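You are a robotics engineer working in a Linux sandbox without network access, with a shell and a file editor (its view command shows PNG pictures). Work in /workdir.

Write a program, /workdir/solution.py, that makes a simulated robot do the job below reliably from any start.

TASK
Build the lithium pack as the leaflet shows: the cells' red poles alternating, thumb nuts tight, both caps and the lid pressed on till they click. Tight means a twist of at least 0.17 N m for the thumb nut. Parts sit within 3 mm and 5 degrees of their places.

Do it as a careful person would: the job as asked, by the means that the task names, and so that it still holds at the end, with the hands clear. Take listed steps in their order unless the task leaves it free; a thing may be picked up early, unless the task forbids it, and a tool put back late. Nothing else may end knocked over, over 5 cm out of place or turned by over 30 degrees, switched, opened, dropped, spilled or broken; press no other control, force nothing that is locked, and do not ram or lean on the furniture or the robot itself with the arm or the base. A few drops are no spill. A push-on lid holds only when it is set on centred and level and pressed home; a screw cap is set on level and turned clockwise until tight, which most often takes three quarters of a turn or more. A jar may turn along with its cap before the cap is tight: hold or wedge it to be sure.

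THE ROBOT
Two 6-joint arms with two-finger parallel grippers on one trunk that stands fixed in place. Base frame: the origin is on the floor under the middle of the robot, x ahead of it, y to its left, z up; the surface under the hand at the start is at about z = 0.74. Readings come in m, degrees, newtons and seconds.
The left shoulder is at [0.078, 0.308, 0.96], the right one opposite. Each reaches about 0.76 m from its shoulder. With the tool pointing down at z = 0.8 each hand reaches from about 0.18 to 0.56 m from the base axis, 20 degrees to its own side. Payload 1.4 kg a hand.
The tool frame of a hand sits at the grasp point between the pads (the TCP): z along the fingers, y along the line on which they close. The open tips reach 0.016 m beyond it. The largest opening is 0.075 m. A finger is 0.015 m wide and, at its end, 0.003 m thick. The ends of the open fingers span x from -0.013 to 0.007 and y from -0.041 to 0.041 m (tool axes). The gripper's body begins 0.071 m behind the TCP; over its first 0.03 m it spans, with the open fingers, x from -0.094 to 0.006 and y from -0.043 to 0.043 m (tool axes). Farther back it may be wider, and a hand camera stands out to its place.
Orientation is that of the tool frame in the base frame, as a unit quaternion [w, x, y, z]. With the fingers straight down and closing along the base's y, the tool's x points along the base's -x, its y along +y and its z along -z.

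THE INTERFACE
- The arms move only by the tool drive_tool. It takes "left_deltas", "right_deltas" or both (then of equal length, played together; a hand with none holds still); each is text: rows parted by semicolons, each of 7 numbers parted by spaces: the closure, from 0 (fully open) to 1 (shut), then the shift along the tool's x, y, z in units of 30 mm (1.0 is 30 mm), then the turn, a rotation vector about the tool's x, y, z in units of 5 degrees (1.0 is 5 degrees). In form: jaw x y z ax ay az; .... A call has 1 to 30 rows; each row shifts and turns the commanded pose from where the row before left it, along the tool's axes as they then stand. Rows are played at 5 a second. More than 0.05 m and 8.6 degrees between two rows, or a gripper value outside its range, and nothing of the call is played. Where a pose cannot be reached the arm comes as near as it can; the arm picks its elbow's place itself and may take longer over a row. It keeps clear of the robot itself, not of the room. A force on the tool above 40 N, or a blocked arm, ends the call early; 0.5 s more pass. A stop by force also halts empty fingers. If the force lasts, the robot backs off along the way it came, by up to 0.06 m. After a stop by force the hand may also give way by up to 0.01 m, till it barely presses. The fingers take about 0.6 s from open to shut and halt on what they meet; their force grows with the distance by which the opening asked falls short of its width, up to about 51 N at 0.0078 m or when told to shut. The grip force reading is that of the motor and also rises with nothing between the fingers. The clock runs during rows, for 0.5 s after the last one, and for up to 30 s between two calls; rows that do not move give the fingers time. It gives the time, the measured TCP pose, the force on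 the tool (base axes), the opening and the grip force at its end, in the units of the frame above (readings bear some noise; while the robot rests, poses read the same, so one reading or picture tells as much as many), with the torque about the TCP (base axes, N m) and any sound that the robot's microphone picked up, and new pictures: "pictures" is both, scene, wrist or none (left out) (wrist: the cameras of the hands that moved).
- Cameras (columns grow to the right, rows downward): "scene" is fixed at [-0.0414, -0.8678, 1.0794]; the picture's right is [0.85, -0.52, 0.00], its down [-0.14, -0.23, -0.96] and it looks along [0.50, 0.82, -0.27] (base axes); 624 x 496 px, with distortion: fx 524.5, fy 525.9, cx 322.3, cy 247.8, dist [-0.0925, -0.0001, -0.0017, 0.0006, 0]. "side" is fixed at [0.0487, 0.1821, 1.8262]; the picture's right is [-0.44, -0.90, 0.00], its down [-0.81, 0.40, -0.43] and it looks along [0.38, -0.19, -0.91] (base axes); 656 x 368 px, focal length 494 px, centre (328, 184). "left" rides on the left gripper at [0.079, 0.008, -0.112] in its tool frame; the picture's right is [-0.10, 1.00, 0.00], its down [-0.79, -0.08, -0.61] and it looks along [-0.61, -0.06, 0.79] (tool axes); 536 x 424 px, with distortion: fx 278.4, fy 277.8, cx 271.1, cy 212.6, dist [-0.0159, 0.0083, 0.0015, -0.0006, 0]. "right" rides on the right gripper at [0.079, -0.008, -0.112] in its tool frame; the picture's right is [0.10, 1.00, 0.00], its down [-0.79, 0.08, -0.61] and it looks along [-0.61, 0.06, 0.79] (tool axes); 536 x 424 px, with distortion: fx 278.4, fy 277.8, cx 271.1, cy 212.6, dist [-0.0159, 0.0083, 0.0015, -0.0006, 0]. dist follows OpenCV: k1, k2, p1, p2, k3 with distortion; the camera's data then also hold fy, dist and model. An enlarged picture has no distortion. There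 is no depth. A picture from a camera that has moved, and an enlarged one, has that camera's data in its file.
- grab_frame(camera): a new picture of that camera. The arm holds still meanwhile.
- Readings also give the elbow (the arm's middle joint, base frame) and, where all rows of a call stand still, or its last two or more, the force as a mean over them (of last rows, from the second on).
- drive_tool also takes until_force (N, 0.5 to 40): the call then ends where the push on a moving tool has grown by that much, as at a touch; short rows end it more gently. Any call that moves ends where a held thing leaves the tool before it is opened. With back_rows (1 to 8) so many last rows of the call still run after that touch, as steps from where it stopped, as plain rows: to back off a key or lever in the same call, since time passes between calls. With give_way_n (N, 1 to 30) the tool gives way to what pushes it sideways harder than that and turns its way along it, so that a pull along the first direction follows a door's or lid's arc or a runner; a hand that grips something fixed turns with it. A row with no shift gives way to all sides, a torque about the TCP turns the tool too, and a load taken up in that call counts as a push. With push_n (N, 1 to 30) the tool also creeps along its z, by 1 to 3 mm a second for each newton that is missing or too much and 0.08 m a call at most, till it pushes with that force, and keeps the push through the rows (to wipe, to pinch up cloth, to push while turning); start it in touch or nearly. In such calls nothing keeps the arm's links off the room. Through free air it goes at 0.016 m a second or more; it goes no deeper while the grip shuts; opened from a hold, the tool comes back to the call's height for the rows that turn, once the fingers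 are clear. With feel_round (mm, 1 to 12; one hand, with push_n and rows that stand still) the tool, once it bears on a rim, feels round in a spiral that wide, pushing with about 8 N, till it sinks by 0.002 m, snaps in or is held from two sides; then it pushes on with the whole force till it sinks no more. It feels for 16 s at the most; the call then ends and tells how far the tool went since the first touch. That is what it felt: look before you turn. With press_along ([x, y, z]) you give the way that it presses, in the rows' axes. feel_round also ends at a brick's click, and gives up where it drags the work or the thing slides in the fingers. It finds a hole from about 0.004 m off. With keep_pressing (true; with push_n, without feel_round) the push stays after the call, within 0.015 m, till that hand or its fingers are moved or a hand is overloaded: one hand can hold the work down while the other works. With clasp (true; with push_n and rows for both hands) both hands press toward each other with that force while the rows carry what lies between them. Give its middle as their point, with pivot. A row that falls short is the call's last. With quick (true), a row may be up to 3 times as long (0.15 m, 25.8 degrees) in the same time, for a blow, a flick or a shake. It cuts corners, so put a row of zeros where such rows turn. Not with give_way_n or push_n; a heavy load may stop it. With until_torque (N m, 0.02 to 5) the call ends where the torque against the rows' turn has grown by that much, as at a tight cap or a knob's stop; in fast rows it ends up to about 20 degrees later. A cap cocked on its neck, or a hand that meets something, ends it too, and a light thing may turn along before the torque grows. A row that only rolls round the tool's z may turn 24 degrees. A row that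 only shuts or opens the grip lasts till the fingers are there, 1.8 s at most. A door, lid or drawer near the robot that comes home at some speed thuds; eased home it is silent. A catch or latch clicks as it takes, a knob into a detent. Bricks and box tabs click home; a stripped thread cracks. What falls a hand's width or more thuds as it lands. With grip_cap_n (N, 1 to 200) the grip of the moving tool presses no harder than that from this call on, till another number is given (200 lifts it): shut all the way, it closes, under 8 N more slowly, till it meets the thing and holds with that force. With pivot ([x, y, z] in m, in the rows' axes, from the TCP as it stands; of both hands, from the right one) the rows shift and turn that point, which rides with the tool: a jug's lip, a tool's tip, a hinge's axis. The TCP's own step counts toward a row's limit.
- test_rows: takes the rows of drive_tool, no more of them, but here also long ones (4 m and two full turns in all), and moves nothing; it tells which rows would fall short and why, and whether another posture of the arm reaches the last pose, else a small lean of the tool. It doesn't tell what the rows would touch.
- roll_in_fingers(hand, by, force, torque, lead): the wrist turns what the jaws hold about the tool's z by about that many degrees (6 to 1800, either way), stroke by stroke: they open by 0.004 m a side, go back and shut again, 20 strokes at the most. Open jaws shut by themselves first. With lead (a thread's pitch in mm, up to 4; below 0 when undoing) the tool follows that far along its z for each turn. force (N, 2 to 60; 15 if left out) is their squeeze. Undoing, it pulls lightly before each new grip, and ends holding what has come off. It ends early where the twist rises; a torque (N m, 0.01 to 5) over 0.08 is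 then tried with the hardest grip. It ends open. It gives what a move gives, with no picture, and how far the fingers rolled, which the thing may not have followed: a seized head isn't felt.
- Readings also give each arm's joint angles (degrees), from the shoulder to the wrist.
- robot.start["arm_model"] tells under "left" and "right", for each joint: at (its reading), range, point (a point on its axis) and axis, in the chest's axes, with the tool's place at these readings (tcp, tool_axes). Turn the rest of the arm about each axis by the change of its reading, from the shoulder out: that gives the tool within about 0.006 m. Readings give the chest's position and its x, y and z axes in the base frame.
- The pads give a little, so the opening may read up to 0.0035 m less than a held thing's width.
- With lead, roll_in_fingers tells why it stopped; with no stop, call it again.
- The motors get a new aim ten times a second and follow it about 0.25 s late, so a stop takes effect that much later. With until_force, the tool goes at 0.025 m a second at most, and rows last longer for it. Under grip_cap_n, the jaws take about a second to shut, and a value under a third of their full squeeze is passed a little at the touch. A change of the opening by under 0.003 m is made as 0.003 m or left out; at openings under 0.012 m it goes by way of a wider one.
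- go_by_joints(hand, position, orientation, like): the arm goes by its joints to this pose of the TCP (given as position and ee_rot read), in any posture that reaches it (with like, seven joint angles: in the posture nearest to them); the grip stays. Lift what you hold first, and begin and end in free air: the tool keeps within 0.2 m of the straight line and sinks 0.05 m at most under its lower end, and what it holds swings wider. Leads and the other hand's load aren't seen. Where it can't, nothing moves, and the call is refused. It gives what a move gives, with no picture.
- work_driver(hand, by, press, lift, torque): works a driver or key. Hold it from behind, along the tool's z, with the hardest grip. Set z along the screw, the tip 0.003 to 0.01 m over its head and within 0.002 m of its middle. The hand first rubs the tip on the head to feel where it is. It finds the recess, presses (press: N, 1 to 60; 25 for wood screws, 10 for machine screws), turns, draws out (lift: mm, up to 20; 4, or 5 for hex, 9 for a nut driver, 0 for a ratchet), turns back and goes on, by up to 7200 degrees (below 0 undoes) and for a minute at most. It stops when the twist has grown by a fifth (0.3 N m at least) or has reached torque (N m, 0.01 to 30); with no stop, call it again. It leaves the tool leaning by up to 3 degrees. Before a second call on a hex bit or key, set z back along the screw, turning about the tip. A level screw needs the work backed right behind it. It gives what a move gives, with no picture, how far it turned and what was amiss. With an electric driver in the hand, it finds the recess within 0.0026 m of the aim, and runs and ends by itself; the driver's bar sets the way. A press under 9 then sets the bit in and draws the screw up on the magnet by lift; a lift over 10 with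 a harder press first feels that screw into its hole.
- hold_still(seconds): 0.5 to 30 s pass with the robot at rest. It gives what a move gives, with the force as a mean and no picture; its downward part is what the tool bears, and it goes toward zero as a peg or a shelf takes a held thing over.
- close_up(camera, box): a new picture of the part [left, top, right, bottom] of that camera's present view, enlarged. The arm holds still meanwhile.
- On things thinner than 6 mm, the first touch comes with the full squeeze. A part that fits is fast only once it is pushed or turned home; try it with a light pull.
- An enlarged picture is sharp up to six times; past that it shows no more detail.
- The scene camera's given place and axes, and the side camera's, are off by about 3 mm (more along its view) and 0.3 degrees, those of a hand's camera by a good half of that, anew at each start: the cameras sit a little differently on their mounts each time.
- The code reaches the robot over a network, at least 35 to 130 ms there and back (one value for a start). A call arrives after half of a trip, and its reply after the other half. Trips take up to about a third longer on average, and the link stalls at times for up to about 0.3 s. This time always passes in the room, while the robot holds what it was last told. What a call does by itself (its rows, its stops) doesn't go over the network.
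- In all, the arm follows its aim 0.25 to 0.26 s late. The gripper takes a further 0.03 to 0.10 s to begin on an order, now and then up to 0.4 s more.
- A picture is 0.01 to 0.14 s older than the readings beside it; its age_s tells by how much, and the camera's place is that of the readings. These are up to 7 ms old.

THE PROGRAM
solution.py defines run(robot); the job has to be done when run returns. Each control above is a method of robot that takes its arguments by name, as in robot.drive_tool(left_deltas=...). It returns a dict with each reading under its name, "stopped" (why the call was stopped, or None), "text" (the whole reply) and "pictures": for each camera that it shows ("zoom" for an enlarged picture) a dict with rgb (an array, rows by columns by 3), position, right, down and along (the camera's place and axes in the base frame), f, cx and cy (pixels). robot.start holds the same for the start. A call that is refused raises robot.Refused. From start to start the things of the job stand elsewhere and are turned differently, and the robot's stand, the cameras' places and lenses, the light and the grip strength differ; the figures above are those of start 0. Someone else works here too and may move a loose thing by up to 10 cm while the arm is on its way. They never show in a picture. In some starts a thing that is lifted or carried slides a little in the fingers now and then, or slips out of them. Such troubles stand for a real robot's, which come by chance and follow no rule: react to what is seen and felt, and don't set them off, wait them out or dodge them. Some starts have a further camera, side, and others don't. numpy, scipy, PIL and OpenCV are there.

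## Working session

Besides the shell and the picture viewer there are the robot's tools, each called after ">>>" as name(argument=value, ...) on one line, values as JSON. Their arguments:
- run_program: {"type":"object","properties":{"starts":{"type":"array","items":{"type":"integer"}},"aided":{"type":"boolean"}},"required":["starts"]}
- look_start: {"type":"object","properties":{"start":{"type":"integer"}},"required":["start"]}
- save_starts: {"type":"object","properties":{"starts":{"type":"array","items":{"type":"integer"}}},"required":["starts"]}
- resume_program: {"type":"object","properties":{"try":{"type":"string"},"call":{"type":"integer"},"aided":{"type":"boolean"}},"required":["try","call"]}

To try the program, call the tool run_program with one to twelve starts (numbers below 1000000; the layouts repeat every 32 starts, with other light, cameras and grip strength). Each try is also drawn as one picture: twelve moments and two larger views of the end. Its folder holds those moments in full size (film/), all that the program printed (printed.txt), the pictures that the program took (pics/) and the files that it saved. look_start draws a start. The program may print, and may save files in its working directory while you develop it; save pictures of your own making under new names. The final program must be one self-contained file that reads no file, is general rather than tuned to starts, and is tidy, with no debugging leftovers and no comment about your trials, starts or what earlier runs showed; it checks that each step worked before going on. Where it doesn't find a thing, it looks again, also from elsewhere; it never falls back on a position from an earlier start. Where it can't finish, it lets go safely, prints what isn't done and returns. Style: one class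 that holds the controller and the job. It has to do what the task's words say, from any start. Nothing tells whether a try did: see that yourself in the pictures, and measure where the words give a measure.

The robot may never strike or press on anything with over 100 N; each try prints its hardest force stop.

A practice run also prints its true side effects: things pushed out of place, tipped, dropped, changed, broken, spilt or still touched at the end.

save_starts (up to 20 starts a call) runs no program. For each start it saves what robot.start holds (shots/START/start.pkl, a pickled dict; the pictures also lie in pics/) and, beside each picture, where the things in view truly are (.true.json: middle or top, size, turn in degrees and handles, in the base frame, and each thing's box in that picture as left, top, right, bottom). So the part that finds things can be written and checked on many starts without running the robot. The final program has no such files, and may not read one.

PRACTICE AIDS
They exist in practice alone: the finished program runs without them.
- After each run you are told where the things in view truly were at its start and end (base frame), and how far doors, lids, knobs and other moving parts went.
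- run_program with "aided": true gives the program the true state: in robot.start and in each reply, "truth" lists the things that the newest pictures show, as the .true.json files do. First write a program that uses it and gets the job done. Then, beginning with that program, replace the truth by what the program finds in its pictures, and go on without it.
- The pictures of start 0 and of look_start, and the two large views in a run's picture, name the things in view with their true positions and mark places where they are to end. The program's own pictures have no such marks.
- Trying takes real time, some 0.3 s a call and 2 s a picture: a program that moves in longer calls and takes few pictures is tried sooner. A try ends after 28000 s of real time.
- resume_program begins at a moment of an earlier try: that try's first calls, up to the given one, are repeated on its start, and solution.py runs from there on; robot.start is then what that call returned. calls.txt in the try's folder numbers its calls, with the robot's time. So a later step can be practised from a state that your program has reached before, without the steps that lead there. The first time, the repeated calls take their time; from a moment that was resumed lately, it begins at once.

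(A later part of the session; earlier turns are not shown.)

```bash
cd /workdir && sed -n 260,520p src/60_class.py
```

```text
        first = [thing] + self.riders(thing) if in_front else []
        scene = render(view.lens, view.whole, self.items(view, first + others), 0.5)
        taken = self.widen((scene.owner >= len(first)) & np.isin(scene.paint, paints), 1).repeat(2, 0).repeat(2, 1)
        return view.blocked | taken[:view.whole[1][1], :view.whole[1][0]]

    def track(self, view, thing):
        """Looks for a known thing where it should be, then round about.  True if seen, None if out of view."""
        guess, rows = self.foresee(view.hand, thing)
        spread, points = rows @ self.covariance @ rows.T, self.surface(thing, self.riders(thing))
        _, covered, whole = agreement(view, points, guess, view.blocked)
        if covered < 0.15 * whole or covered < 60 or guess[2, 3] > 0.7:
            return None
        held, fixed = thing.parent in self.hands, any(seat.part is thing and seat.done for seat in self.seats)
        slack = own_axes(self.world(thing), SLIDE if held else JOG if thing.parent else PUSH)
        rim, best = norm(points[:, :2], axis=1).max(), Record(merit=0.36)
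        for added, doubt in ((0 * slack, 0), (slack, 0.12), (9 * slack, 0.2))[:2 + held - fixed]:
            wide, step = 3 * spread + free_motions(thing.kind, 0.01 * slack + MISFIT + added), np.zeros(6)
            reach = 2 * np.sqrt(np.diag(wide) @ np.repeat([1, rim**2], 3) / 2) * view.lens[0] / guess[2, 3]
            if reach > 12:
                hidden = self.hidden(view, thing, True)
                step = best_step(lambda steps: agreement(view, points, guess @ motion(steps), hidden)[0], wide)
            fit = self.align(view, thing, guess, wide, step, min(reach, 9))
            if fit and fit.count >= 10:
                best = max(best, Record(merit=min(fit.weakest, fit.quality - 0.09) - doubt, fit=fit, added=added), key=attrgetter("merit"))
            elif not doubt:
                return None
            if best.merit > 0.5:
                break
        if not hasattr(best, "fit"):
            _, covered, whole = agreement(view, points, guess, self.hidden(view, thing, True))
            return False if covered > 0.5 * whole and guess[2, 3] < 0.5 else None
        surprise = solve(np.eye(6) + best.fit.information @ spread, best.fit.pull)
        if surprise @ spread @ surprise > 30:
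            self.loosen(thing, best.added if best.added.any() else slack)
        elif held and thing.kind in ROUND:
            depth = np.r_[0.04 * inv(guess)[:3, 3], 0, 0, 0]
            best.fit = blurred(best.fit, np.outer(depth, depth) + scatter(0, 0, 0, 4, 4, 0))
        self.correct(rows, best.fit)
        view.seen.append(thing)
        return True

    def register(self, view, things):
        """Where the camera's place among some things is in doubt, finds it roughly by all of them."""
        sights = [(agreement(view, self.skins[t.kind], self.foresee(view.hand, t)[0], view.blocked)[1], t) for t in things]
        sights = [t for covered, t in sorted(sights, key=lambda sight: -sight[0]) if covered > 50]
        if len(sights) > 1:
            guess, rows = self.foresee(view.hand, sights[0])
            spread, points = rows @ self.covariance @ rows.T, self.surface(sights[0], sights[1:])
            if np.trace(spread[:3, :3]) > (5 * MM)**2:
                step = best_step(lambda steps: agreement(view, points, guess @ motion(steps), view.blocked)[0], 2 * spread, 700)
                information = inv(scatter(4, 4, 4, 1.5, 1.5, 1.5))
                self.correct(rows, Record(information=information, pull=information @ step))

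    def track_fingers(self, view):
        """The open fingers show how the camera sits on the hand."""
        fingers = Record(name="fingers", kind="fingers", parent=view.hand, pose=np.eye(4), columns=None)
        guess, rows = self.foresee(view.hand, fingers)
        fit = self.align(view, fingers, guess, 3 * rows @ self.covariance @ rows.T, np.zeros(6), 9)
        if fit and fit.quality > 0.5:
            self.correct(rows, blurred(fit, scatter(0.8, 0.8, 0.8, 1, 1, 1)))

    def discover(self, view, thing, farthest=0.82):
        """Searches the picture's unexplained part for a thing whose place is not known."""
        paints, sign, radius = (LOST_SIGNS if thing.lost else SIGNS)[thing.kind]
        paints, pitch, last = list(map(PAINTS.index, paints.split())), max(4, radius / 5) * MM, thing.pose
        nearest = 0.13 if self.table is None else self.table[0, 0] - 0.03
        spots = np.stack(np.meshgrid(np.arange(nearest, farthest, pitch), np.arange(-0.72, 0.72, pitch), TABLE + sign[2] * MM), -1)[:, :, 0]
        hidden = self.hidden(view, thing, False, paints if thing.lost else range(len(PAINTS)))
        seen = apply(inv(view.hand.camera), spots)
        shade, inside = pick(np.where(hidden, -1, view.shades), project(view.lens, seen))
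        near = np.any([norm(spots[..., :2] - hand.base[:2], axis=2) < 0.74 for hand in self.hands], 0) & (norm(seen, axis=2) < 0.62)
        likeness = LIKENESS[shade][..., paints].max(-1) * (inside & (shade >= 0) & near)
        patch = np.subtract(*(cv2.GaussianBlur(likeness, (0, 0), radius * MM / pitch * k) for k in (0.5, 1.6)))
        peaks = np.argwhere((patch > 0.15) & (patch == cv2.dilate(patch, np.ones((7, 7)))))
        for row, column in sorted(peaks, key=lambda peak: -patch[tuple(peak)])[:6]:
            finds, places = [], list(self.places(view, thing, spots[row, column], hidden))
            for pose, spread in places + [(last, 4 * PUSH + ON_TABLE)] * (thing is self.case and thing.trace is not None):
                if thing in (self.case, self.rack) and np.cos(heading(pose) - heading(last)) < 0:
                    pose = pose @ planar(0, 0, 0, np.pi)
                self.attach(thing, None, pose, spread)
                if thing.kind in ("case", "cell") and not self.riders(thing):
                    self.face(thing, [view])
                guess, rows = self.foresee(view.hand, thing)
                reach = view.lens[0] / (9 if thing is self.case else 30)
                fit = self.align(view, thing, guess, rows @ self.covariance @ rows.T, np.zeros(6), reach)
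                if fit and fit.count >= 20 and self.plausible(view, thing, fit):
                    finds.append(Record(cost=fit.length * (0.6 - fit.quality), pose=thing.pose, spread=spread, rows=rows, fit=fit))
            if finds:
                best = min(finds, key=by_cost)
                self.attach(thing, None, best.pose, best.spread)
                self.correct(best.rows, best.fit)
                for rider in self.riders(thing):
                    rider.known = True
                view.seen.append(thing)
                return True
        thing.pose, thing.known = last, False
        return False

    def find_seated(self, view, thing):
        """A lost part may have dropped into the seat that is being filled."""
        seat, last = min(self.seats, key=attrgetter("done")), thing.pose
        if thing.lost and seat.kind == thing.kind and not seat.part and self.case.known:
            self.attach(thing, self.case, self.goal(seat), JOG / 2)
            guess, rows = self.foresee(view.hand, thing)
            fit = self.align(view, thing, guess, rows @ self.covariance @ rows.T, np.zeros(6), 6)
            if fit and fit.count >= 20 and min(fit.quality, fit.weakest + 0.1) > 0.75:
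                self.correct(rows, fit)
                seat.part, thing.lost = thing, False
                return True
            thing.pose, thing.parent, thing.known = last, None, False
        return False

    def places(self, view, thing, spot, hidden):
        """The poses at which a thing fills a patch seen towards a spot.  A lost part may rest in any way, also on other things."""
        _, sign, radius = (LOST_SIGNS if thing.lost else SIGNS)[thing.kind]
        eye, points = view.hand.camera[:3, 3], self.surface(thing, self.riders(thing))
        decks = [other for other in self.others(thing) if thing.lost and other.kind in DECKS]
        for rest, deck in product(GRIPS[thing.kind].rests if thing.lost else [np.eye(4)], [None] + decks):
            middle = apply(rest, np.array([sign]) * MM)[0]
            level = self.world(deck)[2, 3] + DECKS[deck.kind] * MM if deck else TABLE
            origin, rest = rigid(eye + (spot - eye) * (eye[2] - level - middle[2]) / (eye[2] - spot[2])), rigid(-middle) @ rest
            if deck and apart(thing.kind, origin @ rest, deck.kind, self.world(deck)) > MM:
                continue
            ground = scatter(0, 0, 4, 6, 6, 0) if deck else ON_TABLE
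            roam = scatter(radius / 2, radius / 2, 0, 0, 0, 120 * (thing.kind not in ROUND or abs(rest[2, 2]) < 0.5)) + ground * bool(deck)
            seen = inv(view.hand.camera) @ origin
            step = motion(best_step(lambda steps: agreement(view, points, seen @ motion(steps) @ rest, hidden)[0], roam, 900))
            merit, covered, whole = agreement(view, points, seen @ step @ rest, hidden)
            if covered > 0.6 * whole and merit > 0.15 * covered:
                for yaw in (0, 180, 90, -90)[:1 if abs(rest[2, 2]) > 0.5 else 4 if thing.kind in ROUND else 2]:
                    pose = origin @ step @ planar(0, 0, 0, yaw * DEG) @ rest
                    yield pose, own_axes(pose, scatter(15, 15, 0, 0, 0, 15) + ground)

    def plausible(self, view, thing, fit):
        """Whether a fit counts as a find.  A small part has bare table round it, which its drawing on the leaflet has not."""
        if thing.kind not in SMALL:
            return fit.quality > 0.6 and fit.weakest > 0.4
        middle = planar(*footprint(thing.kind, view.hand.camera @ fit.pose)[0], TABLE, np.arange(40) * 9 * DEG)
        ring = apply(inv(view.hand.camera) @ middle, np.array([[0.016, 0, 0], [0.022, 0, 0]]))
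        shade, inside = pick(np.where(self.hidden(view, None, False), -1, view.shades), project(view.lens, ring))
        shade = shade[inside & (shade >= 0)]
        grounds = [0] if self.world(thing)[0, 3] > 0.53 else [0, PAINTS.index("white")]
        bare = LIKENESS[shade][:, grounds].max(1).mean() > 0.65 - 0.15 * thing.lost if len(shade) > 15 else thing.lost
        return bare and fit.quality > 0.75 - 0.1 * thing.lost - 0.1 * (view.lens[0] > 500)

    def forget(self, thing):
        """Gives up a thing's place; after the survey, a light part counts as lost and may have toppled."""
        thing.pose, thing.parent, thing.known = self.world(thing), None, False
        if not thing.lost:
            thing.trace = thing.pose[:2, 3]
        thing.lost = thing.kind in TOPPLING and self.table is not None
        for seat in self.seats:
            if seat.part is thing:
                seat.part, seat.fast, seat.done = None, False, False

    def evidence(self, view, thing, missed):
        """By how many those seen of a thing and its riders outnumber those that should show and do not."""
        return sum((t in view.seen) - (t in missed) for t in [thing] + self.riders(thing))

    def study(self, view, farthest=0.82):
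        """Follows the known things in a picture and searches it for the missing ones."""
        self.prepare(view)
        self.register(view, [thing for thing in self.others() if thing.parent not in self.hands])
        for thing in self.others():
            if thing.kind in SMALL and not thing.parent and self.clearance(thing.pose[None], CORE, [thing])[0] < -0.004:
                self.forget(thing)
        missed = [thing for thing in self.others()[::-1] if self.track(view, thing) is False]
        if self.case.known and self.evidence(view, self.case, missed) < -1:
            pack = [self.case] + self.riders(self.case)
            self.loosen(self.case, 3 * PUSH)
            self.register(view, pack)
            view.seen = [thing for thing in view.seen if thing not in pack]
            missed = [thing for thing in missed if thing not in pack] + [thing for thing in pack if self.track(view, thing) is False]
        for thing in self.others():
            evidence = self.evidence(view, thing, missed)
            thing.misses = 0 if evidence > 0 else thing.misses + (evidence < 0)
            if thing.misses > 1 and not thing.parent and (thing is not self.rack or self.riders(thing)):
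                self.forget(thing)
        for kind in STOCK:
            for thing in sorted(self.of_kind(kind), key=attrgetter("lost"), reverse=True):
                if not thing.known and not thing.parent and not self.discover(view, thing, farthest) and not self.find_seated(view, thing):
                    break
        return view

    def look(self, hand):
        """Takes and studies a picture.  How a lost part rests is told from an enlarged one."""
        view = self.study(self.take_picture(hand))
        for thing in [thing for thing in view.seen if thing.lost]:
            pixels, size = project(view.lens, apply(self.foresee(hand, thing)[0], self.shapes[thing.kind].corners)), view.whole[1]
            half = size * np.clip(1.2 * (np.ptp(pixels, axis=0) / size).max(), 0.12, 0.5)
            middle = np.clip(pixels.mean(0), half, size - half)
            enlarged = self.take_picture(hand, np.r_[middle - half, middle + half])
            self.forget(thing)
            self.prepare(enlarged)
            thing.lost = not self.discover(enlarged, thing)
        return view

    def face(self, thing, views):
        """Turns the model of the case or of a cell so that its red marks lie where the pictures show them."""
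        marks, votes = self.skins[thing.kind][self.skins[thing.kind][:, 7] == PAINTS.index("red")], np.zeros(2)
        for view in views:
            self.prepare(view)
            both = inv(view.hand.camera) @ thing.pose @ planar(0, 0, 0, np.array([0, np.pi]))
            votes += agreement(view, marks, both, self.hidden(view, thing, True))[0]
        if votes[1] > votes[0] + 15:
            thing.pose = thing.pose @ planar(0, 0, 0, np.pi)
            self.covariance[thing.columns] *= np.tile([-1, -1, 1], 2)[:, None]
            self.covariance[:, thing.columns] *= np.tile([-1, -1, 1], 2)

    def map_table(self, views):
        """The usable table top: from its near edge, where it gets bright, as far as things stand on it."""
        ahead = np.arange(0.12, 0.4, 0.002)
        spots = np.stack(np.meshgrid(ahead, np.linspace(-0.35, 0.35, 71), TABLE), -1)[:, :, 0]
        sums = np.zeros((2, len(ahead)))
        for view in views:
            self.prepare(view)
            light = (view.raw[..., 1] / view.hand.white[1]) * ~self.hidden(view, None, False)
            light, inside = pick(light, project(view.lens, apply(inv(view.hand.camera), spots)))
            sums += (np.minimum(light, 0.8) * inside).sum(0), (inside & (light > 0)).sum(0)
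        light = np.where(sums[1] > 3, sums[0] / (sums[1] + 1e-9), 0.4)
        edge, sideways = ahead[6 + (light[6:] - light[:-6]).argmax()], [self.world(thing)[1, 3] for thing in self.others()]
        self.table = np.array([[max(edge + 0.01, 0.175), min(sideways)], [edge + 0.38, max(sideways)]])

    def survey(self):
        """Pictures the table from both hands, learns the arms' errors and finds all parts."""
        views = []
        for hand in self.hands:
            self.park(hand)
        for hand in self.hands:
            for viewpoint in VIEWPOINTS:
                self.travel(hand, self.viewpoint(hand, *viewpoint))
                views.append(self.take_picture(hand))
            self.park(hand)
        self.make_out(views)
        return views

    def make_out(self, views):
        now = [hand.joints for hand in self.hands]
        for hand in self.hands:
            pixels = np.vstack([view.raw[:170:4, ::4].reshape(-1, 3) for view in views if view.hand is hand]).astype(float)
            pixels = pixels[pixels[:, 0] > pixels[:, 2]]
            hand.white = np.median(pixels[pixels.sum(1) > np.percentile(pixels.sum(1), 55)], 0)
        for x, spacer in zip((-0.055, 0, 0.055), self.of_kind("spacer")):
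            spacer.parent, spacer.pose = self.rack, rigid((x, 0, 0.008))
        for _ in range(2):
            self.doubt_arms()
            for thing in self.things:
                thing.known &= thing.kind not in SMALL
                self.loosen(thing, scatter(0.5, 1, 0.3, 0.3, 0.7, 0.5) if thing.parent else scatter(8, 8, 0, 0, 0, 4) + ON_TABLE)
            for view in views:
                self.prepare(view)
                self.track_fingers(view)
                self.study(view, farthest=0.56)
        for view in views:
            self.study(view)
        if self.case.known:
            self.face(self.case, views)
        self.map_table(views)
        for hand, joints in zip(self.hands, now):
            self.joints_now(hand, joints)
```

```bash
cd /workdir && cat src/70_motion.py src/75_plan.py
```

```text
    # ------------------------------------------------------------ moving

    @staticmethod
    def viewpoint(hand, x, y, z, yaw, tilt):
        return planar(x, y * hand.side, z, yaw * DEG * hand.side) @ rigid(turn=-tilt * DEG * Y) @ DOWN

    def reach(self, hand, poses):
        """The joint readings at which the tool truly has these poses."""
        joints = joints_for(hand.base, inv(self.stand(hand)) @ poses)
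        return joints - self.bend(hand, joints - hand.errors[OFFSETS])

    def tool_at(self, hand, joints):
        return self.stand(hand) @ chain(hand.base, joints + self.bend(hand, joints))[..., 6, :, :]

    def note(self, hand, reply):
        hand.opening = reply[hand.name + "_opening"]
        self.clicked |= any(sound in str(reply.get("heard")) for sound in ("snap", "click"))
        self.joints_now(hand, joints_for(hand.base, self.reading(reply, hand.name)))
        return reply

    def drive(self, hand, steps, **options):
        """Plays small motions of the commanded pose as rows.  A stop, or a row that falls short, sets the command adrift."""
        units = np.repeat([30 * MM, 5 * DEG], 3)
        for first in range(0, len(steps), 30):
            rows = ";".join(" ".join(f"{v:.5f}" for v in [hand.jaw, *(step / units)]) for step in steps[first:first + 30])
            reply = self.note(hand, self.robot.drive_tool(**{hand.name + "_deltas": rows}, **options))
            hand.adrift |= bool(reply["stopped"]) or "out of reach" in reply["text"]
            if reply["stopped"]:
                hand.wanted = hand.joints
                if options:
                    break
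                raise RuntimeError(reply["stopped"])
            for step in steps[first:first + 30]:
                hand.aim = hand.aim @ motion(step)
        return reply

    def aims(self, hand, joints):
        """What to command for these joint angles, given what load and friction hold the soft joints back."""
        return np.clip(joints + hand.trim - self.loads(hand, joints)[1] / STIFFNESS, *FARTHEST_AIMS)

    def anchor(self, hand):
        """Commands the wanted pose outright, so that the rows go on from a known one."""
        hand.trim, hand.adrift = np.zeros(6), False
        hand.aim = chain(hand.base, self.aims(hand, hand.wanted))[6]
        turn = Rotation.from_matrix(hand.aim[:3, :3]).as_quat()
        try:
            self.note(hand, self.robot.go_by_joints(hand=hand.name, position=hand.aim[:3, 3].tolist(),
                                                    orientation=np.roll(turn, 1).tolist(), like=list(hand.posture)))
        except self.robot.Refused:
            hand.aim = chain(hand.base, hand.joints)[6]

    def follow(self, hand, path, pace=0.04, **options):
        """Moves through joint angles at so many metres a row."""
        if hand.adrift:
            self.anchor(hand)
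        path = np.atleast_2d(path)
        pace = np.broadcast_to(pace, len(path))
        fine = self.between(np.c_[np.vstack([joints_for(hand.base, hand.aim), self.aims(hand, path)]), np.r_[pace[0], pace]], 2 * DEG)
        poses = chain(hand.base, fine)[:, 6]
        turns = Rotation.from_matrix((inv(poses[:-1]) @ poses[1:])[:, :3, :3]).magnitude()
        rows = np.r_[0, np.cumsum(np.maximum(norm(np.diff(poses[:, :3, 3], axis=0), axis=1) / fine[1:, 6], turns / (8.2 * DEG)) + 1e-9)]
        share = np.linspace(0, 1, int(1.25 * rows[-1]) + 2)[1:]
        share -= 0.24 * np.sin(2 * np.pi * share) / (2 * np.pi)
        poses = chain(hand.base, np.stack([np.interp(share * rows[-1], rows, column) for column in fine.T], 1))[:, 6]
        hand.wanted = path[-1]
        return self.drive(hand, [twist(step) for step in inv(np.r_[[hand.aim], poses[:-1]]) @ poses], **options)

    @staticmethod
    def between(corners, gap):
        """A line through joint angles, filled in."""
        return np.vstack([corners[:1]] + [np.linspace(a, b, int(abs(b - a).max() / gap) + 2)[1:] for a, b in zip(corners, corners[1:])])

    def clearance(self, tools, balls, skip=(), extra=()):
        """The least gap round balls that ride on the tool, at each of its poses."""
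        points = apply(tools, balls[:, :3])
        gaps = points[..., 2] - TABLE + 3 * MM
        low, high = points.min((0, 1)) - 0.06, points.max((0, 1)) + 0.06
        for thing in self.others() + [self.body, *extra]:
            for dx, dy, z0, z1, x, y in BOXES[thing.kind] * (thing not in skip and thing.parent not in self.hands):
                pose, half = self.world(thing) @ rigid(np.array([x, y, (z0 + z1) / 2]) * MM), np.array([dx, dy, z1 - z0]) * MM / 2
                extent = abs(pose[:3, :3]) @ half
                if (pose[:3, 3] + extent > low).all() and (pose[:3, 3] - extent < high).all():
                    out = abs((points - pose[:3, 3]) @ pose[:3, :3]) - half
                    gaps = np.minimum(gaps, norm(np.maximum(out, 0), axis=-1) + np.minimum(out.max(-1), 0))
        return (gaps - balls[:, 3]).min(-1)

    def room(self, hand, tools, balls, skip=(), extra=()):
        """Like clearance, with the wrist's motors as well."""
        wrists = chain(hand.base, joints_for(hand.base, tools))[:, 3]
        return np.minimum(self.clearance(tools, balls, skip, extra), self.clearance(wrists, WRIST, (self.body, *skip), extra))

    def route(self, hand, goal):
        """A clear way to the goal's joint angles, straight or over or round things, with the room along it."""
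        ends, dice = np.array([hand.wanted, goal]), np.random.default_rng(0)
        balls, tools = hand_balls(hand.opening), self.tool_at(hand, ends)
        if hand.held:
            balls = np.vstack([balls, np.pad(apply(hand.held.pose, box_points(BOXES[hand.held.kind])), ((0, 0), (0, 1)))])
        room = self.room(hand, tools, balls)
        inward = (hand.base - tools[:, :3, 3]) * [1, 1, 0]
        inward /= norm(inward, axis=1)[:, None]
        detours = [up * Z + back * inward for up, back in sorted(product((0, 0.02, 0.04, 0.07, 0.1, 0.14, 0.19), (0, 0.05, 0.1)), key=sum)]
        detours += [dice.normal(0.06 * Z, 0.05, (2, 3)) for _ in range(40)]
        ways = []
        for detour in detours:
            vias = np.clip(self.reach(hand, rigid(detour) @ tools), *(LIMITS + [[3 * DEG], [-3 * DEG]]))
            path = self.between([ends[0], *vias, ends[1]], 1.5 * DEG)
            poses = self.tool_at(hand, path)
            away, gaps = norm(poses[:, None, :3, 3] - tools[:, :3, 3], axis=2), self.room(hand, poses, balls)
            aside = norm(poses[:, None, :2, 3] - tools[:, :2, 3], axis=2)
            if (gaps > min(0.008, room.min() - 0.006)).all():
                ways.append(Record(path=path, gaps=gaps, cost=(np.minimum(0.028, (room - 0.003 + 0.1 * away + 0.3 * aside).min(1)) - gaps).max()))
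                if ways[-1].cost < 0:
                    break
        if not ways:
            raise RuntimeError(f"no clear way for the {hand.name} hand")
        return min(ways, key=by_cost)

    def travel(self, hand, pose):
        """Goes through free air, slowly where things are near, and checks that the arm got there."""
        way = self.route(hand, np.clip(self.reach(hand, pose), *(LIMITS + [[DEG], [-DEG]])))
        hand.trim = np.zeros(6)
        self.follow(hand, way.path, np.clip(0.6 * way.gaps, 0.014, 0.03 if hand.held else 0.045))
        drift = twist(inv(chain(hand.base, hand.wanted)[6]) @ chain(hand.base, hand.joints)[6])
        hand.adrift |= norm(drift[:3]) > 0.008 or norm(drift[3:]) > 3 * DEG
        if norm(drift[:3]) > 0.03:
            hand.wanted = hand.joints
            raise RuntimeError(f"the {hand.name} arm fell short")

    def above(self, hand, pose, height):
        """A pose raised by a height, or as far as the arm reaches."""
        poses = rigid(np.linspace(0, height, 12)[:, None] * Z) @ pose
        return poses[np.r_[leeway(self.reach(hand, poses[1:])) > 2 * DEG, False].argmin()]

    def glide(self, hand, pose, pace=0.012):
        """Goes straight to a pose."""
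        start = self.tool_at(hand, hand.wanted)
        shares = np.linspace(0, 1, int(norm((pose - start)[:3, 3]) / 0.008) + 2)[1:]
        path = self.reach(hand, blend(start, pose, shares))
        if leeway(path[-1]) < -7 * DEG:
            raise RuntimeError(f"the {hand.name} arm does not reach")
        return self.follow(hand, path, pace)

    @staticmethod
    def near(hand, pose, slack, point):
        """Whether a frame on the tool lies within slack of where it would with the tool at a pose."""
        shift, turn = (hand.pose @ point - pose @ point)[:3, 3], twist(inv(pose) @ hand.pose)[3:]
        return norm(shift[:2]) < slack and abs(shift[2]) < slack + 1.5 * MM and norm(turn) < 0.6 * DEG + slack / 0.15

    def settle(self, hand, pose, slack, point=np.eye(4), strain=2.5 * DEG):
        """Nudges the tool towards a pose until it is near."""
        for _ in range(5):
            if self.near(hand, pose, slack, point):
                return
            hand.trim = np.clip(hand.trim + 0.7 * (hand.wanted - hand.joints), -strain, strain)
            self.glide(hand, pose)

    def bear(self, hand, weight):
        """Stays in place while the hand takes up a weight, or presses down with a negative one."""
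        hand.weight = weight
        return self.follow(hand, hand.wanted, 0.01)

    def relax(self, hand):
        """Takes the strain out of the arm where it is."""
        hand.wanted, hand.trim = hand.joints, np.zeros(6)
        self.bear(hand, 0.0)

    def set_jaws(self, hand, opening):
        hand.jaw = float(np.clip(1 - opening / WIDEST, 0, 1))
        return self.drive(hand, np.zeros((1, 6)))

    def park(self, hand):
        pose = self.viewpoint(hand, *PARKED)
        if norm(hand.pose[:3, 3] - pose[:3, 3]) > 0.03:
            self.travel(hand, pose)

    def employ(self, hand):
        """Gets the other hand out of this one's way."""
        self.park(self.hands[hand is self.hands[0]])

    # ------------------------------------------------------------ planning

    def ease(self, hand, kind, poses, seated=False):
        """The cost of each turn and grasp on a kind at each pose; infinite where the arm cannot lift it there."""
        grip, screwing = GRIPS[kind], kind == "nut" and seated
        tools, balls = poses[..., None, None, :, :] @ grip.turns[:, None] @ grip.poses, hand_balls(opening_for(kind, grip.widths.max()))
        tilts, costs = np.arccos(np.clip(-tools[..., 2, 2], -1, 1)) / DEG, np.full(tools.shape[:-2], np.inf)
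        fair = (tilts < (5 if screwing else 62)) & (~grip.hinged | lies_flat(poses)[..., None, None])
        fair[fair] = (tools[fair][:, 2] @ np.c_[balls[:, :3], np.ones(len(balls))].T - balls[:, 3]).min(1) > TABLE
        if fair.any():
            tools = tools[fair]
            outward = (tools[:, :3, 3] - hand.base) * [1, 1, 0]
            tools = rigid(outward * (4 + grip.weight / 2) * MM / norm(outward, axis=1)[:, None]) @ tools
            poses = [tools, raised(tools, grip.rise if seated else grip.bite + LIFT)]
            joints = self.reach(hand, np.array(poses + [tools @ planar(0, 0, 0, turn * DEG) for turn in (-45, 45) * screwing]))
            spare, stretch = leeway(joints).min(0), np.maximum(0, -joints[..., 2].min(0) / (15 * DEG) - 2.4)
            effort = (tilts[fair] / 20)**4 + 3 * stretch**2 if seated else (tilts[fair] / 30)**2 + stretch**2
            costs[fair] = np.where(spare > 2 * DEG, effort + 2 * np.maximum(0, 1 - spare / (12 * DEG)), np.inf)
        return costs + grip.costs

    def options(self, hand, thing, pose, seated=False, skew=np.eye(4), skip=(), extra=()):
        """Like ease, for one pose, and with what stands round it.  A grasp that was tried there before costs more."""
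        grip, costs = GRIPS[thing.kind], self.ease(hand, thing.kind, pose @ skew, seated)
        for width in set(grip.widths):
            turn, grasp = np.nonzero(np.isfinite(costs) & (grip.widths == width))
            if len(turn):
                tools = pose @ skew @ grip.turns[turn] @ grip.poses[grasp]
                gaps = self.room(hand, tools, hand_balls(opening_for(thing.kind, width, skew)), (thing, *skip), extra)
                sight = self.clearance(tools, SIGHT, (thing, *skip), extra)
                tries = sum(abs((tools - tool) * [1, 1, 1, 25]).max((1, 2)) < 0.3 for tool in self.tried)
                costs[turn, grasp] += np.where(gaps > (0 if seated else 2 * MM),
                                               3 * np.maximum(0, 1 - gaps / 0.008) + 8 * (sight < 0) + 2 * tries, np.inf)
        return costs

    def takes(self, thing, skip=(), extra=()):
        """Each hand's costs of taking a thing, with the least skew that brings it into reach."""
        grip = GRIPS[thing.kind]
        if thing.parent in self.hands:
            return [np.where((hand is thing.parent) & (np.arange(len(grip.poses)) == thing.grasp), 0, np.inf)[None] for hand in self.hands], np.eye(4)
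        found = []
        for skew in grip.skews if thing.parent is None and thing.pose[2, 2] > 0.9 else grip.skews[:1]:
            costs = [self.options(hand, thing, self.world(thing), thing.parent is self.case, skew, skip, extra) for hand in self.hands]
            found.append((np.min(costs) + 20 * norm(twist(skew)[3:] * [2, 2, 1]), costs, skew))
            if np.isfinite(found[0][0]):
                break
        return min(found, key=lambda option: option[0])[1:]

    def goal(self, seat):
        """A seat's pose in the case; small parts go where the cells' studs really are."""
        if seat.kind not in SMALL:
            return seat.pose
        studs = np.vstack([apply(other.part.pose, STUDS) for other in self.seats if other.kind == "cell"])
        holes = apply(seat.pose, np.outer((-0.025, 0.025) if seat.kind == "bar" else (0,), X))
        studs = studs[norm(holes[:, None] - studs, axis=2).argmin(1)]
        x, y, _ = studs[-1] - studs[0]
        return planar(*studs.mean(0)[:2], seat.pose[2, 3], np.arctan2(y, x))

    @staticmethod
    def transfer(hand, thing, takes, puts, spot=None, skew=np.eye(4)):
        """The cheapest way of carrying a thing in one grasp, from the costs of taking and of putting it."""
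        grip, costs = GRIPS[thing.kind], takes.min(0) + puts.min(0)
        grasp = costs.argmin()
        take, put = (grip.turns[end[:, grasp].argmin()] @ grip.poses[grasp] for end in (takes, puts))
        return Record(cost=costs[grasp], hand=hand, thing=thing, spot=spot, skew=skew, grasp=grasp, take=take, put=put)

    def on_table(self, kind, poses):
        middle, edges = footprint(kind, poses)
        return ((middle - abs(edges).sum(-1) > self.table[0]) & (middle + abs(edges).sum(-1) < self.table[1])).all(-1)

    def free_spots(self, thing, keep_off):
        """Poses for a thing on the bare table; for one that is not upright, in all its rests."""
        grip, dice = GRIPS[thing.kind], self.dice
        rests = grip.rests[:1 if self.world(thing)[2, 2] > 0.9 else None]
        spots = planar(*dice.uniform(*self.table, (20000, 2)).T, TABLE, dice.uniform(-np.pi, np.pi, 20000)) @ dice.choice(rests, 20000)
        spots = spots[self.on_table(thing.kind, spots)]
        for kind, pose, margin in [*keep_off, *((t.kind, self.world(t), 0.065 if t is self.case else 0.022) for t in self.others(thing))]:
            spots = spots[apart(thing.kind, spots, kind, pose) > margin]
        return spots[:30000 * len(rests) // len(grip.turns) // len(grip.poses)]

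    def uprising(self, cell):
        """A move that hinges a flat cell up on its bottom edge, which may slide along.  The tool turns with it as far as it can."""
        grip, start, angles = GRIPS["cell"], cell.pose, np.linspace(0, 86, 12) * DEG
        along, moves = start[:3, 2] * [1, 1, 0], []
        edge, turns = rigid(start[:3, 3] - 0.018 * Z), np.outer(angles, np.cross(along, Z))
        for hand, slide in product(self.hands, (0, 0.02, 0.04, 0.06, 0.09, 0.13)):
            poses = rigid(np.outer(np.minimum(angles / 0.8, 1), slide * along)) @ edge @ rigid(turn=turns) @ inv(edge) @ start
            crowding = sum(apart("cell", poses[-1], other.kind, self.world(other)) < 0.003 for other in self.others(cell))
            studs, costs = apply(poses, 0.11 * Z[None])[:, 0], self.options(hand, cell, start)[0]
            for grasp, share in product(np.flatnonzero(np.isfinite(costs)), (1, 0.85, 0.7, 0.55)):
                tools = rigid(studs, share * turns) @ rigid(-studs[0]) @ start @ grip.poses[grasp]
                if leeway(self.reach(hand, tools)).min() > 0 and self.room(hand, tools, hand_balls(WIDEST), [cell]).min() > 0:
                    moves.append(Record(cost=costs[grasp] + RELAY + 20 * (crowding + 1 - share + abs(slide - 0.02)), hand=hand, thing=cell,
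                                        spot=poses[-1], skew=np.eye(4), grasp=grasp, take=grip.poses[grasp], tools=tools))
        return min(moves, key=by_cost, default=Record(cost=np.inf))

    def relay(self, thing, onward=None, keep_off=()):
        """A transfer to a free spot from which the thing can be taken on, at the onward costs by hand and grasp.

        A toppled thing may need further relays until it is upright."""
        if thing.kind == "cell" and lies_flat(self.world(thing)):
            return self.uprising(thing)
        grip, start, spots = GRIPS[thing.kind], self.world(thing), self.free_spots(thing, keep_off)
        onward = [costs.min(0) for costs in onward] if onward else [np.where(grip.poses[:, 2, 2] < -0.8, 0, np.inf)] * 2
        takes, skew = self.takes(thing)
        if np.isinf(takes).all() or not len(spots):
            return Record(cost=np.inf)

        def cheapest(theres, ends):
            return np.min([(there + end).min(-1) for there, end in zip(theres, ends)], 0)

        easy = [self.ease(hand, thing.kind, spots).min(1) for hand in self.hands]
        for _ in range(2 * (start[2, 2] < 0.9)):
            further = RELAY + cheapest(easy, onward)[:, None]
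            onward = [np.minimum(end, (there + further).min(0)) for there, end in zip(easy, onward)]
        detour, moves = RELAY + 8 * norm(spots[:, :3, 3] - start[:3, 3], axis=1), []
        costs = cheapest(easy, [take.min(0) for take in takes]) + cheapest(easy, onward) + detour
        for k in costs.argsort()[:min(12, np.isfinite(costs).sum())]:
            there = [self.options(hand, thing, spots[k]) for hand in self.hands]
            moves.append(min((self.transfer(hand, thing, *ends, spots[k], skew) for hand, *ends in zip(self.hands, takes, there)), key=by_cost))
            moves[-1].cost += cheapest([costs.min(0) for costs in there], onward) + detour[k]
        return min(moves, key=by_cost, default=Record(cost=np.inf))

    def plan_shove(self, thing):
        """A push with the shut fingertips that brings a thing out into the open.  It swings away from the line of the push."""
        start, dice, balls = self.world(thing), self.dice, hand_balls(0)
        middle, edges = footprint(thing.kind, start)
        sides = edges.T[np.argsort(-norm(edges, axis=0))[:2]]
        out, along = np.moveaxis(dice.choice([sides, -sides, sides[::-1], -sides[::-1]], 4000), 1, 0)
        aside, slant, length, yaw, tilt = dice.uniform((-0.8, -0.5, 0.03, -np.pi, -0.3), (0.8, 0.5, 0.13, np.pi, 0.7), (4000, 5)).T[..., None]
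        lines = planar(*(middle + out + aside * along).T[..., None], TABLE + 0.006, np.arctan2(-out[:, 1:], -out[:, :1]) + slant)
        ahead, abeam = (inv(lines) @ np.r_[middle, 0, 1]).T[:2, 0, :, None]
        ways, lever, bearing = length * np.linspace(0, 1, 7), np.hypot(ahead, abeam), np.arctan2(abeam, ahead)
        swings = 2 * np.arctan(np.tan(bearing / 2) * np.exp(ways * lever / (lever**2 + 0.3 * np.square(edges).sum()))) - bearing
        poses = lines @ planar(ways, 0, 0, swings) @ inv(lines) @ start
        tools = lines @ planar(ways * (1 + 0.02 / length) - 0.014, 0, 0, yaw + 0 * ways) @ rigid(turn=-tilt[..., None] * Y) @ DOWN @ rigid(-0.016 * Z)
        gaps = np.array([apart(thing.kind, poses, other.kind, self.world(other)) for other in self.others(thing)])
        fair = (gaps >= np.minimum(0.01, gaps[..., :1] - MM)).all((0, 2)) & self.on_table(thing.kind, poses[:, -1]) & (abs(swings[:, -1]) < 1)
        tops = apply(poses[:, -1], BOUNDS[thing.kind][1:] * Z)[:, 0]
        costs = 40 * abs(tops[:, 0] - 0.42) - 30 * np.minimum(gaps[..., -1], 0.09).min(0) + dice.uniform(0, 2, 4000)
        moves = []
        for k, hand in product(np.flatnonzero(fair)[costs[fair].argsort()], self.hands):
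            way = np.r_[raised(tools[k, :1], 0.04), tools[k]]
            if (len(moves) < 40 and leeway(self.reach(hand, way)).min() > 3 * DEG and self.room(hand, way[:2], balls).min() > 2 * MM
                    and self.room(hand, way, balls, [thing]).min() > 2 * MM):
                ends = [min(12, *(self.options(either, thing, pose).min() for either in self.hands)) for pose in poses[k, [4, 6]]]
                moves.append(Record(cost=costs[k] + np.mean(ends), hand=hand, thing=thing, spot=poses[k, -1], tools=inv(start) @ tools[k]))
        return min(moves, key=by_cost, default=Record(cost=np.inf))

    def loose(self, kind=None):
        return [t for t in self.others() if t.kind in GRIPS and t is not self.case and kind in (None, t.kind)
                and not any(seat.part is t and seat.done for seat in self.seats)]

    def hinders(self, other, part):
        """Whether there would be more grasps on a part without another thing."""
        return np.isfinite(self.takes(part, [other])[0]).any(1).sum() > np.isfinite(self.takes(part)[0]).any(1).sum()

    def make_way(self, other, part):
        """A transfer that takes another thing well away from a part and from the arm's way to it."""
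        start = self.world(part)
        inward = min(((hand.base - start[:3, 3]) * [1, 1, 0] for hand in self.hands), key=norm)
        for margin in np.multiply((1, 0.7, 0.45), 0.055 + BOUNDS[other.kind][1, 2]):
            move = self.relay(other, keep_off=[(part.kind, rigid(share * inward) @ start, margin) for share in (0, 0.15, 0.3)])
            if np.isfinite(move.cost):
                break
        return move

    def plan(self, seat):
        """The next transfer towards filling a seat: straight to it, by way of the table, or of a thing that is in the way."""
        parts = [seat.part] if seat.part else self.loose(seat.kind)
        if not parts:
            return None
        puts = [self.options(hand, parts[0], self.case.pose @ self.goal(seat), True) for hand in self.hands]
        moves = [self.transfer(hand, part, self.options(hand, part, self.world(part), part.parent is self.case), put)
                 for part in parts for hand, put in zip(self.hands, puts)]
        if seat.part:
            return min((move for move in moves if np.isfinite(move.cost)), key=by_cost, default=None)
        if min(map(by_cost, moves)) > RELAY + 5:
            moves += [self.relay(part, puts) for part in parts]
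        for part, other in product(parts, self.loose()):
            if np.isinf(min(map(by_cost, moves))) and other.parent is None and other is not part and self.hinders(other, part):
                moves.append(self.make_way(other, part))
        best = min(moves, key=by_cost)
        return best if np.isfinite(best.cost) else None

    def convenience(self, poses, margin):
        """What it costs to build the pack with the case at each of these poses, or by a margin farther off."""
        total, radii, left = 0, np.arange(0.15, 0.72, 0.0075), self.hands[0]
        for kind in dict.fromkeys(seat.kind for seat in self.seats if not seat.done):
            seats, yaws = [seat for seat in self.seats if seat.kind == kind], np.arange(0, 360 / len(GRIPS[kind].turns), 7.5) * DEG
            grid = planar(left.base[0] + radii[:, None], left.base[1], TABLE + seats[0].pose[2, 3], yaws + 0 * radii[:, None])
            table = np.minimum(self.ease(left, kind, grid, True).min((2, 3)), 100)
            far = [np.mean([np.isinf(self.ease(hand, kind, self.world(part))).all() for part in self.loose(kind)] or [0]) for hand in self.hands]
            for seat in seats:
                goals, costs = poses @ seat.pose, []
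                for hand, share in zip(self.hands, far):
                    x, y = (goals[:, :2, 3] - hand.base[:2]).T
                    rows = np.minimum(np.searchsorted(radii, np.hypot(x, y) + margin), len(radii) - 1)
                    columns = (heading(goals) - np.arctan2(y, x)) // (7.5 * DEG) + [[0], [1]]
                    costs.append(table[rows, columns.astype(int) % len(yaws)].max(0) + RELAY * share)
                total += np.min(costs, 0) * (not seat.done)
        return total

    def plan_case(self):
        """A slide of the case to where the hands reach all its seats, with what stands in its way; None if it may stay."""
        start, shares = self.case.pose, np.linspace(0, 1, 9)
        steps = np.array(list(product(np.arange(-14, 5) * 0.015, np.arange(-20, 21) * 0.015, np.arange(-12, 13) * 7.5 * DEG)))
        poses = planar(*(start[:2, 3] + steps[:, :2]).T, start[2, 3], heading(start) + steps[:, 2])
        fitting = self.on_table("case", poses) & steps.any(1)
        steps, poses = steps[fitting], poses[fitting]
        stay, *costs = self.convenience(np.r_[[start], poses], np.r_[0.002, np.full(len(poses), 0.010)])
        costs = np.array(costs) + 2 * RELAY + 60 * norm(steps[:, :2], axis=1) + 6 * abs(steps[:, 2])
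        ways = np.array([start[0, 3], start[1, 3], heading(start)]) + steps[:, None] * shares[:, None]
        ways = planar(ways[..., 0], ways[..., 1], start[2, 3], ways[..., 2])
        standing = [thing for thing in self.others(self.case) if thing.parent is None]
        gaps = np.array([apart("case", ways, thing.kind, thing.pose) for thing in standing])
        blocking = (gaps[..., 1:] < np.minimum(0.015, gaps[..., :1] - MM)).any(2) | (gaps[..., -1] < np.minimum(0.025, gaps[..., 0] - MM))
        costs += np.array([{"rack": 1000, "lid": 2 * RELAY}.get(thing.kind, RELAY) for thing in standing]) @ blocking
        takes = [self.options(hand, self.case, start) for hand in self.hands]
        for k in costs.argsort()[:min(200, (costs < stay).sum())]:
            along = [take + self.ease(hand, "case", ways[k]).max(0) for hand, take in zip(self.hands, takes)]
            move = min((self.transfer(hand, self.case, both, both, ways[k]) for hand, both in zip(self.hands, along)), key=by_cost)
            if np.isfinite(move.cost):
                move.blockers = [thing for thing, blocks in zip(standing, blocking[:, k]) if blocks]
                return move
        return None
```

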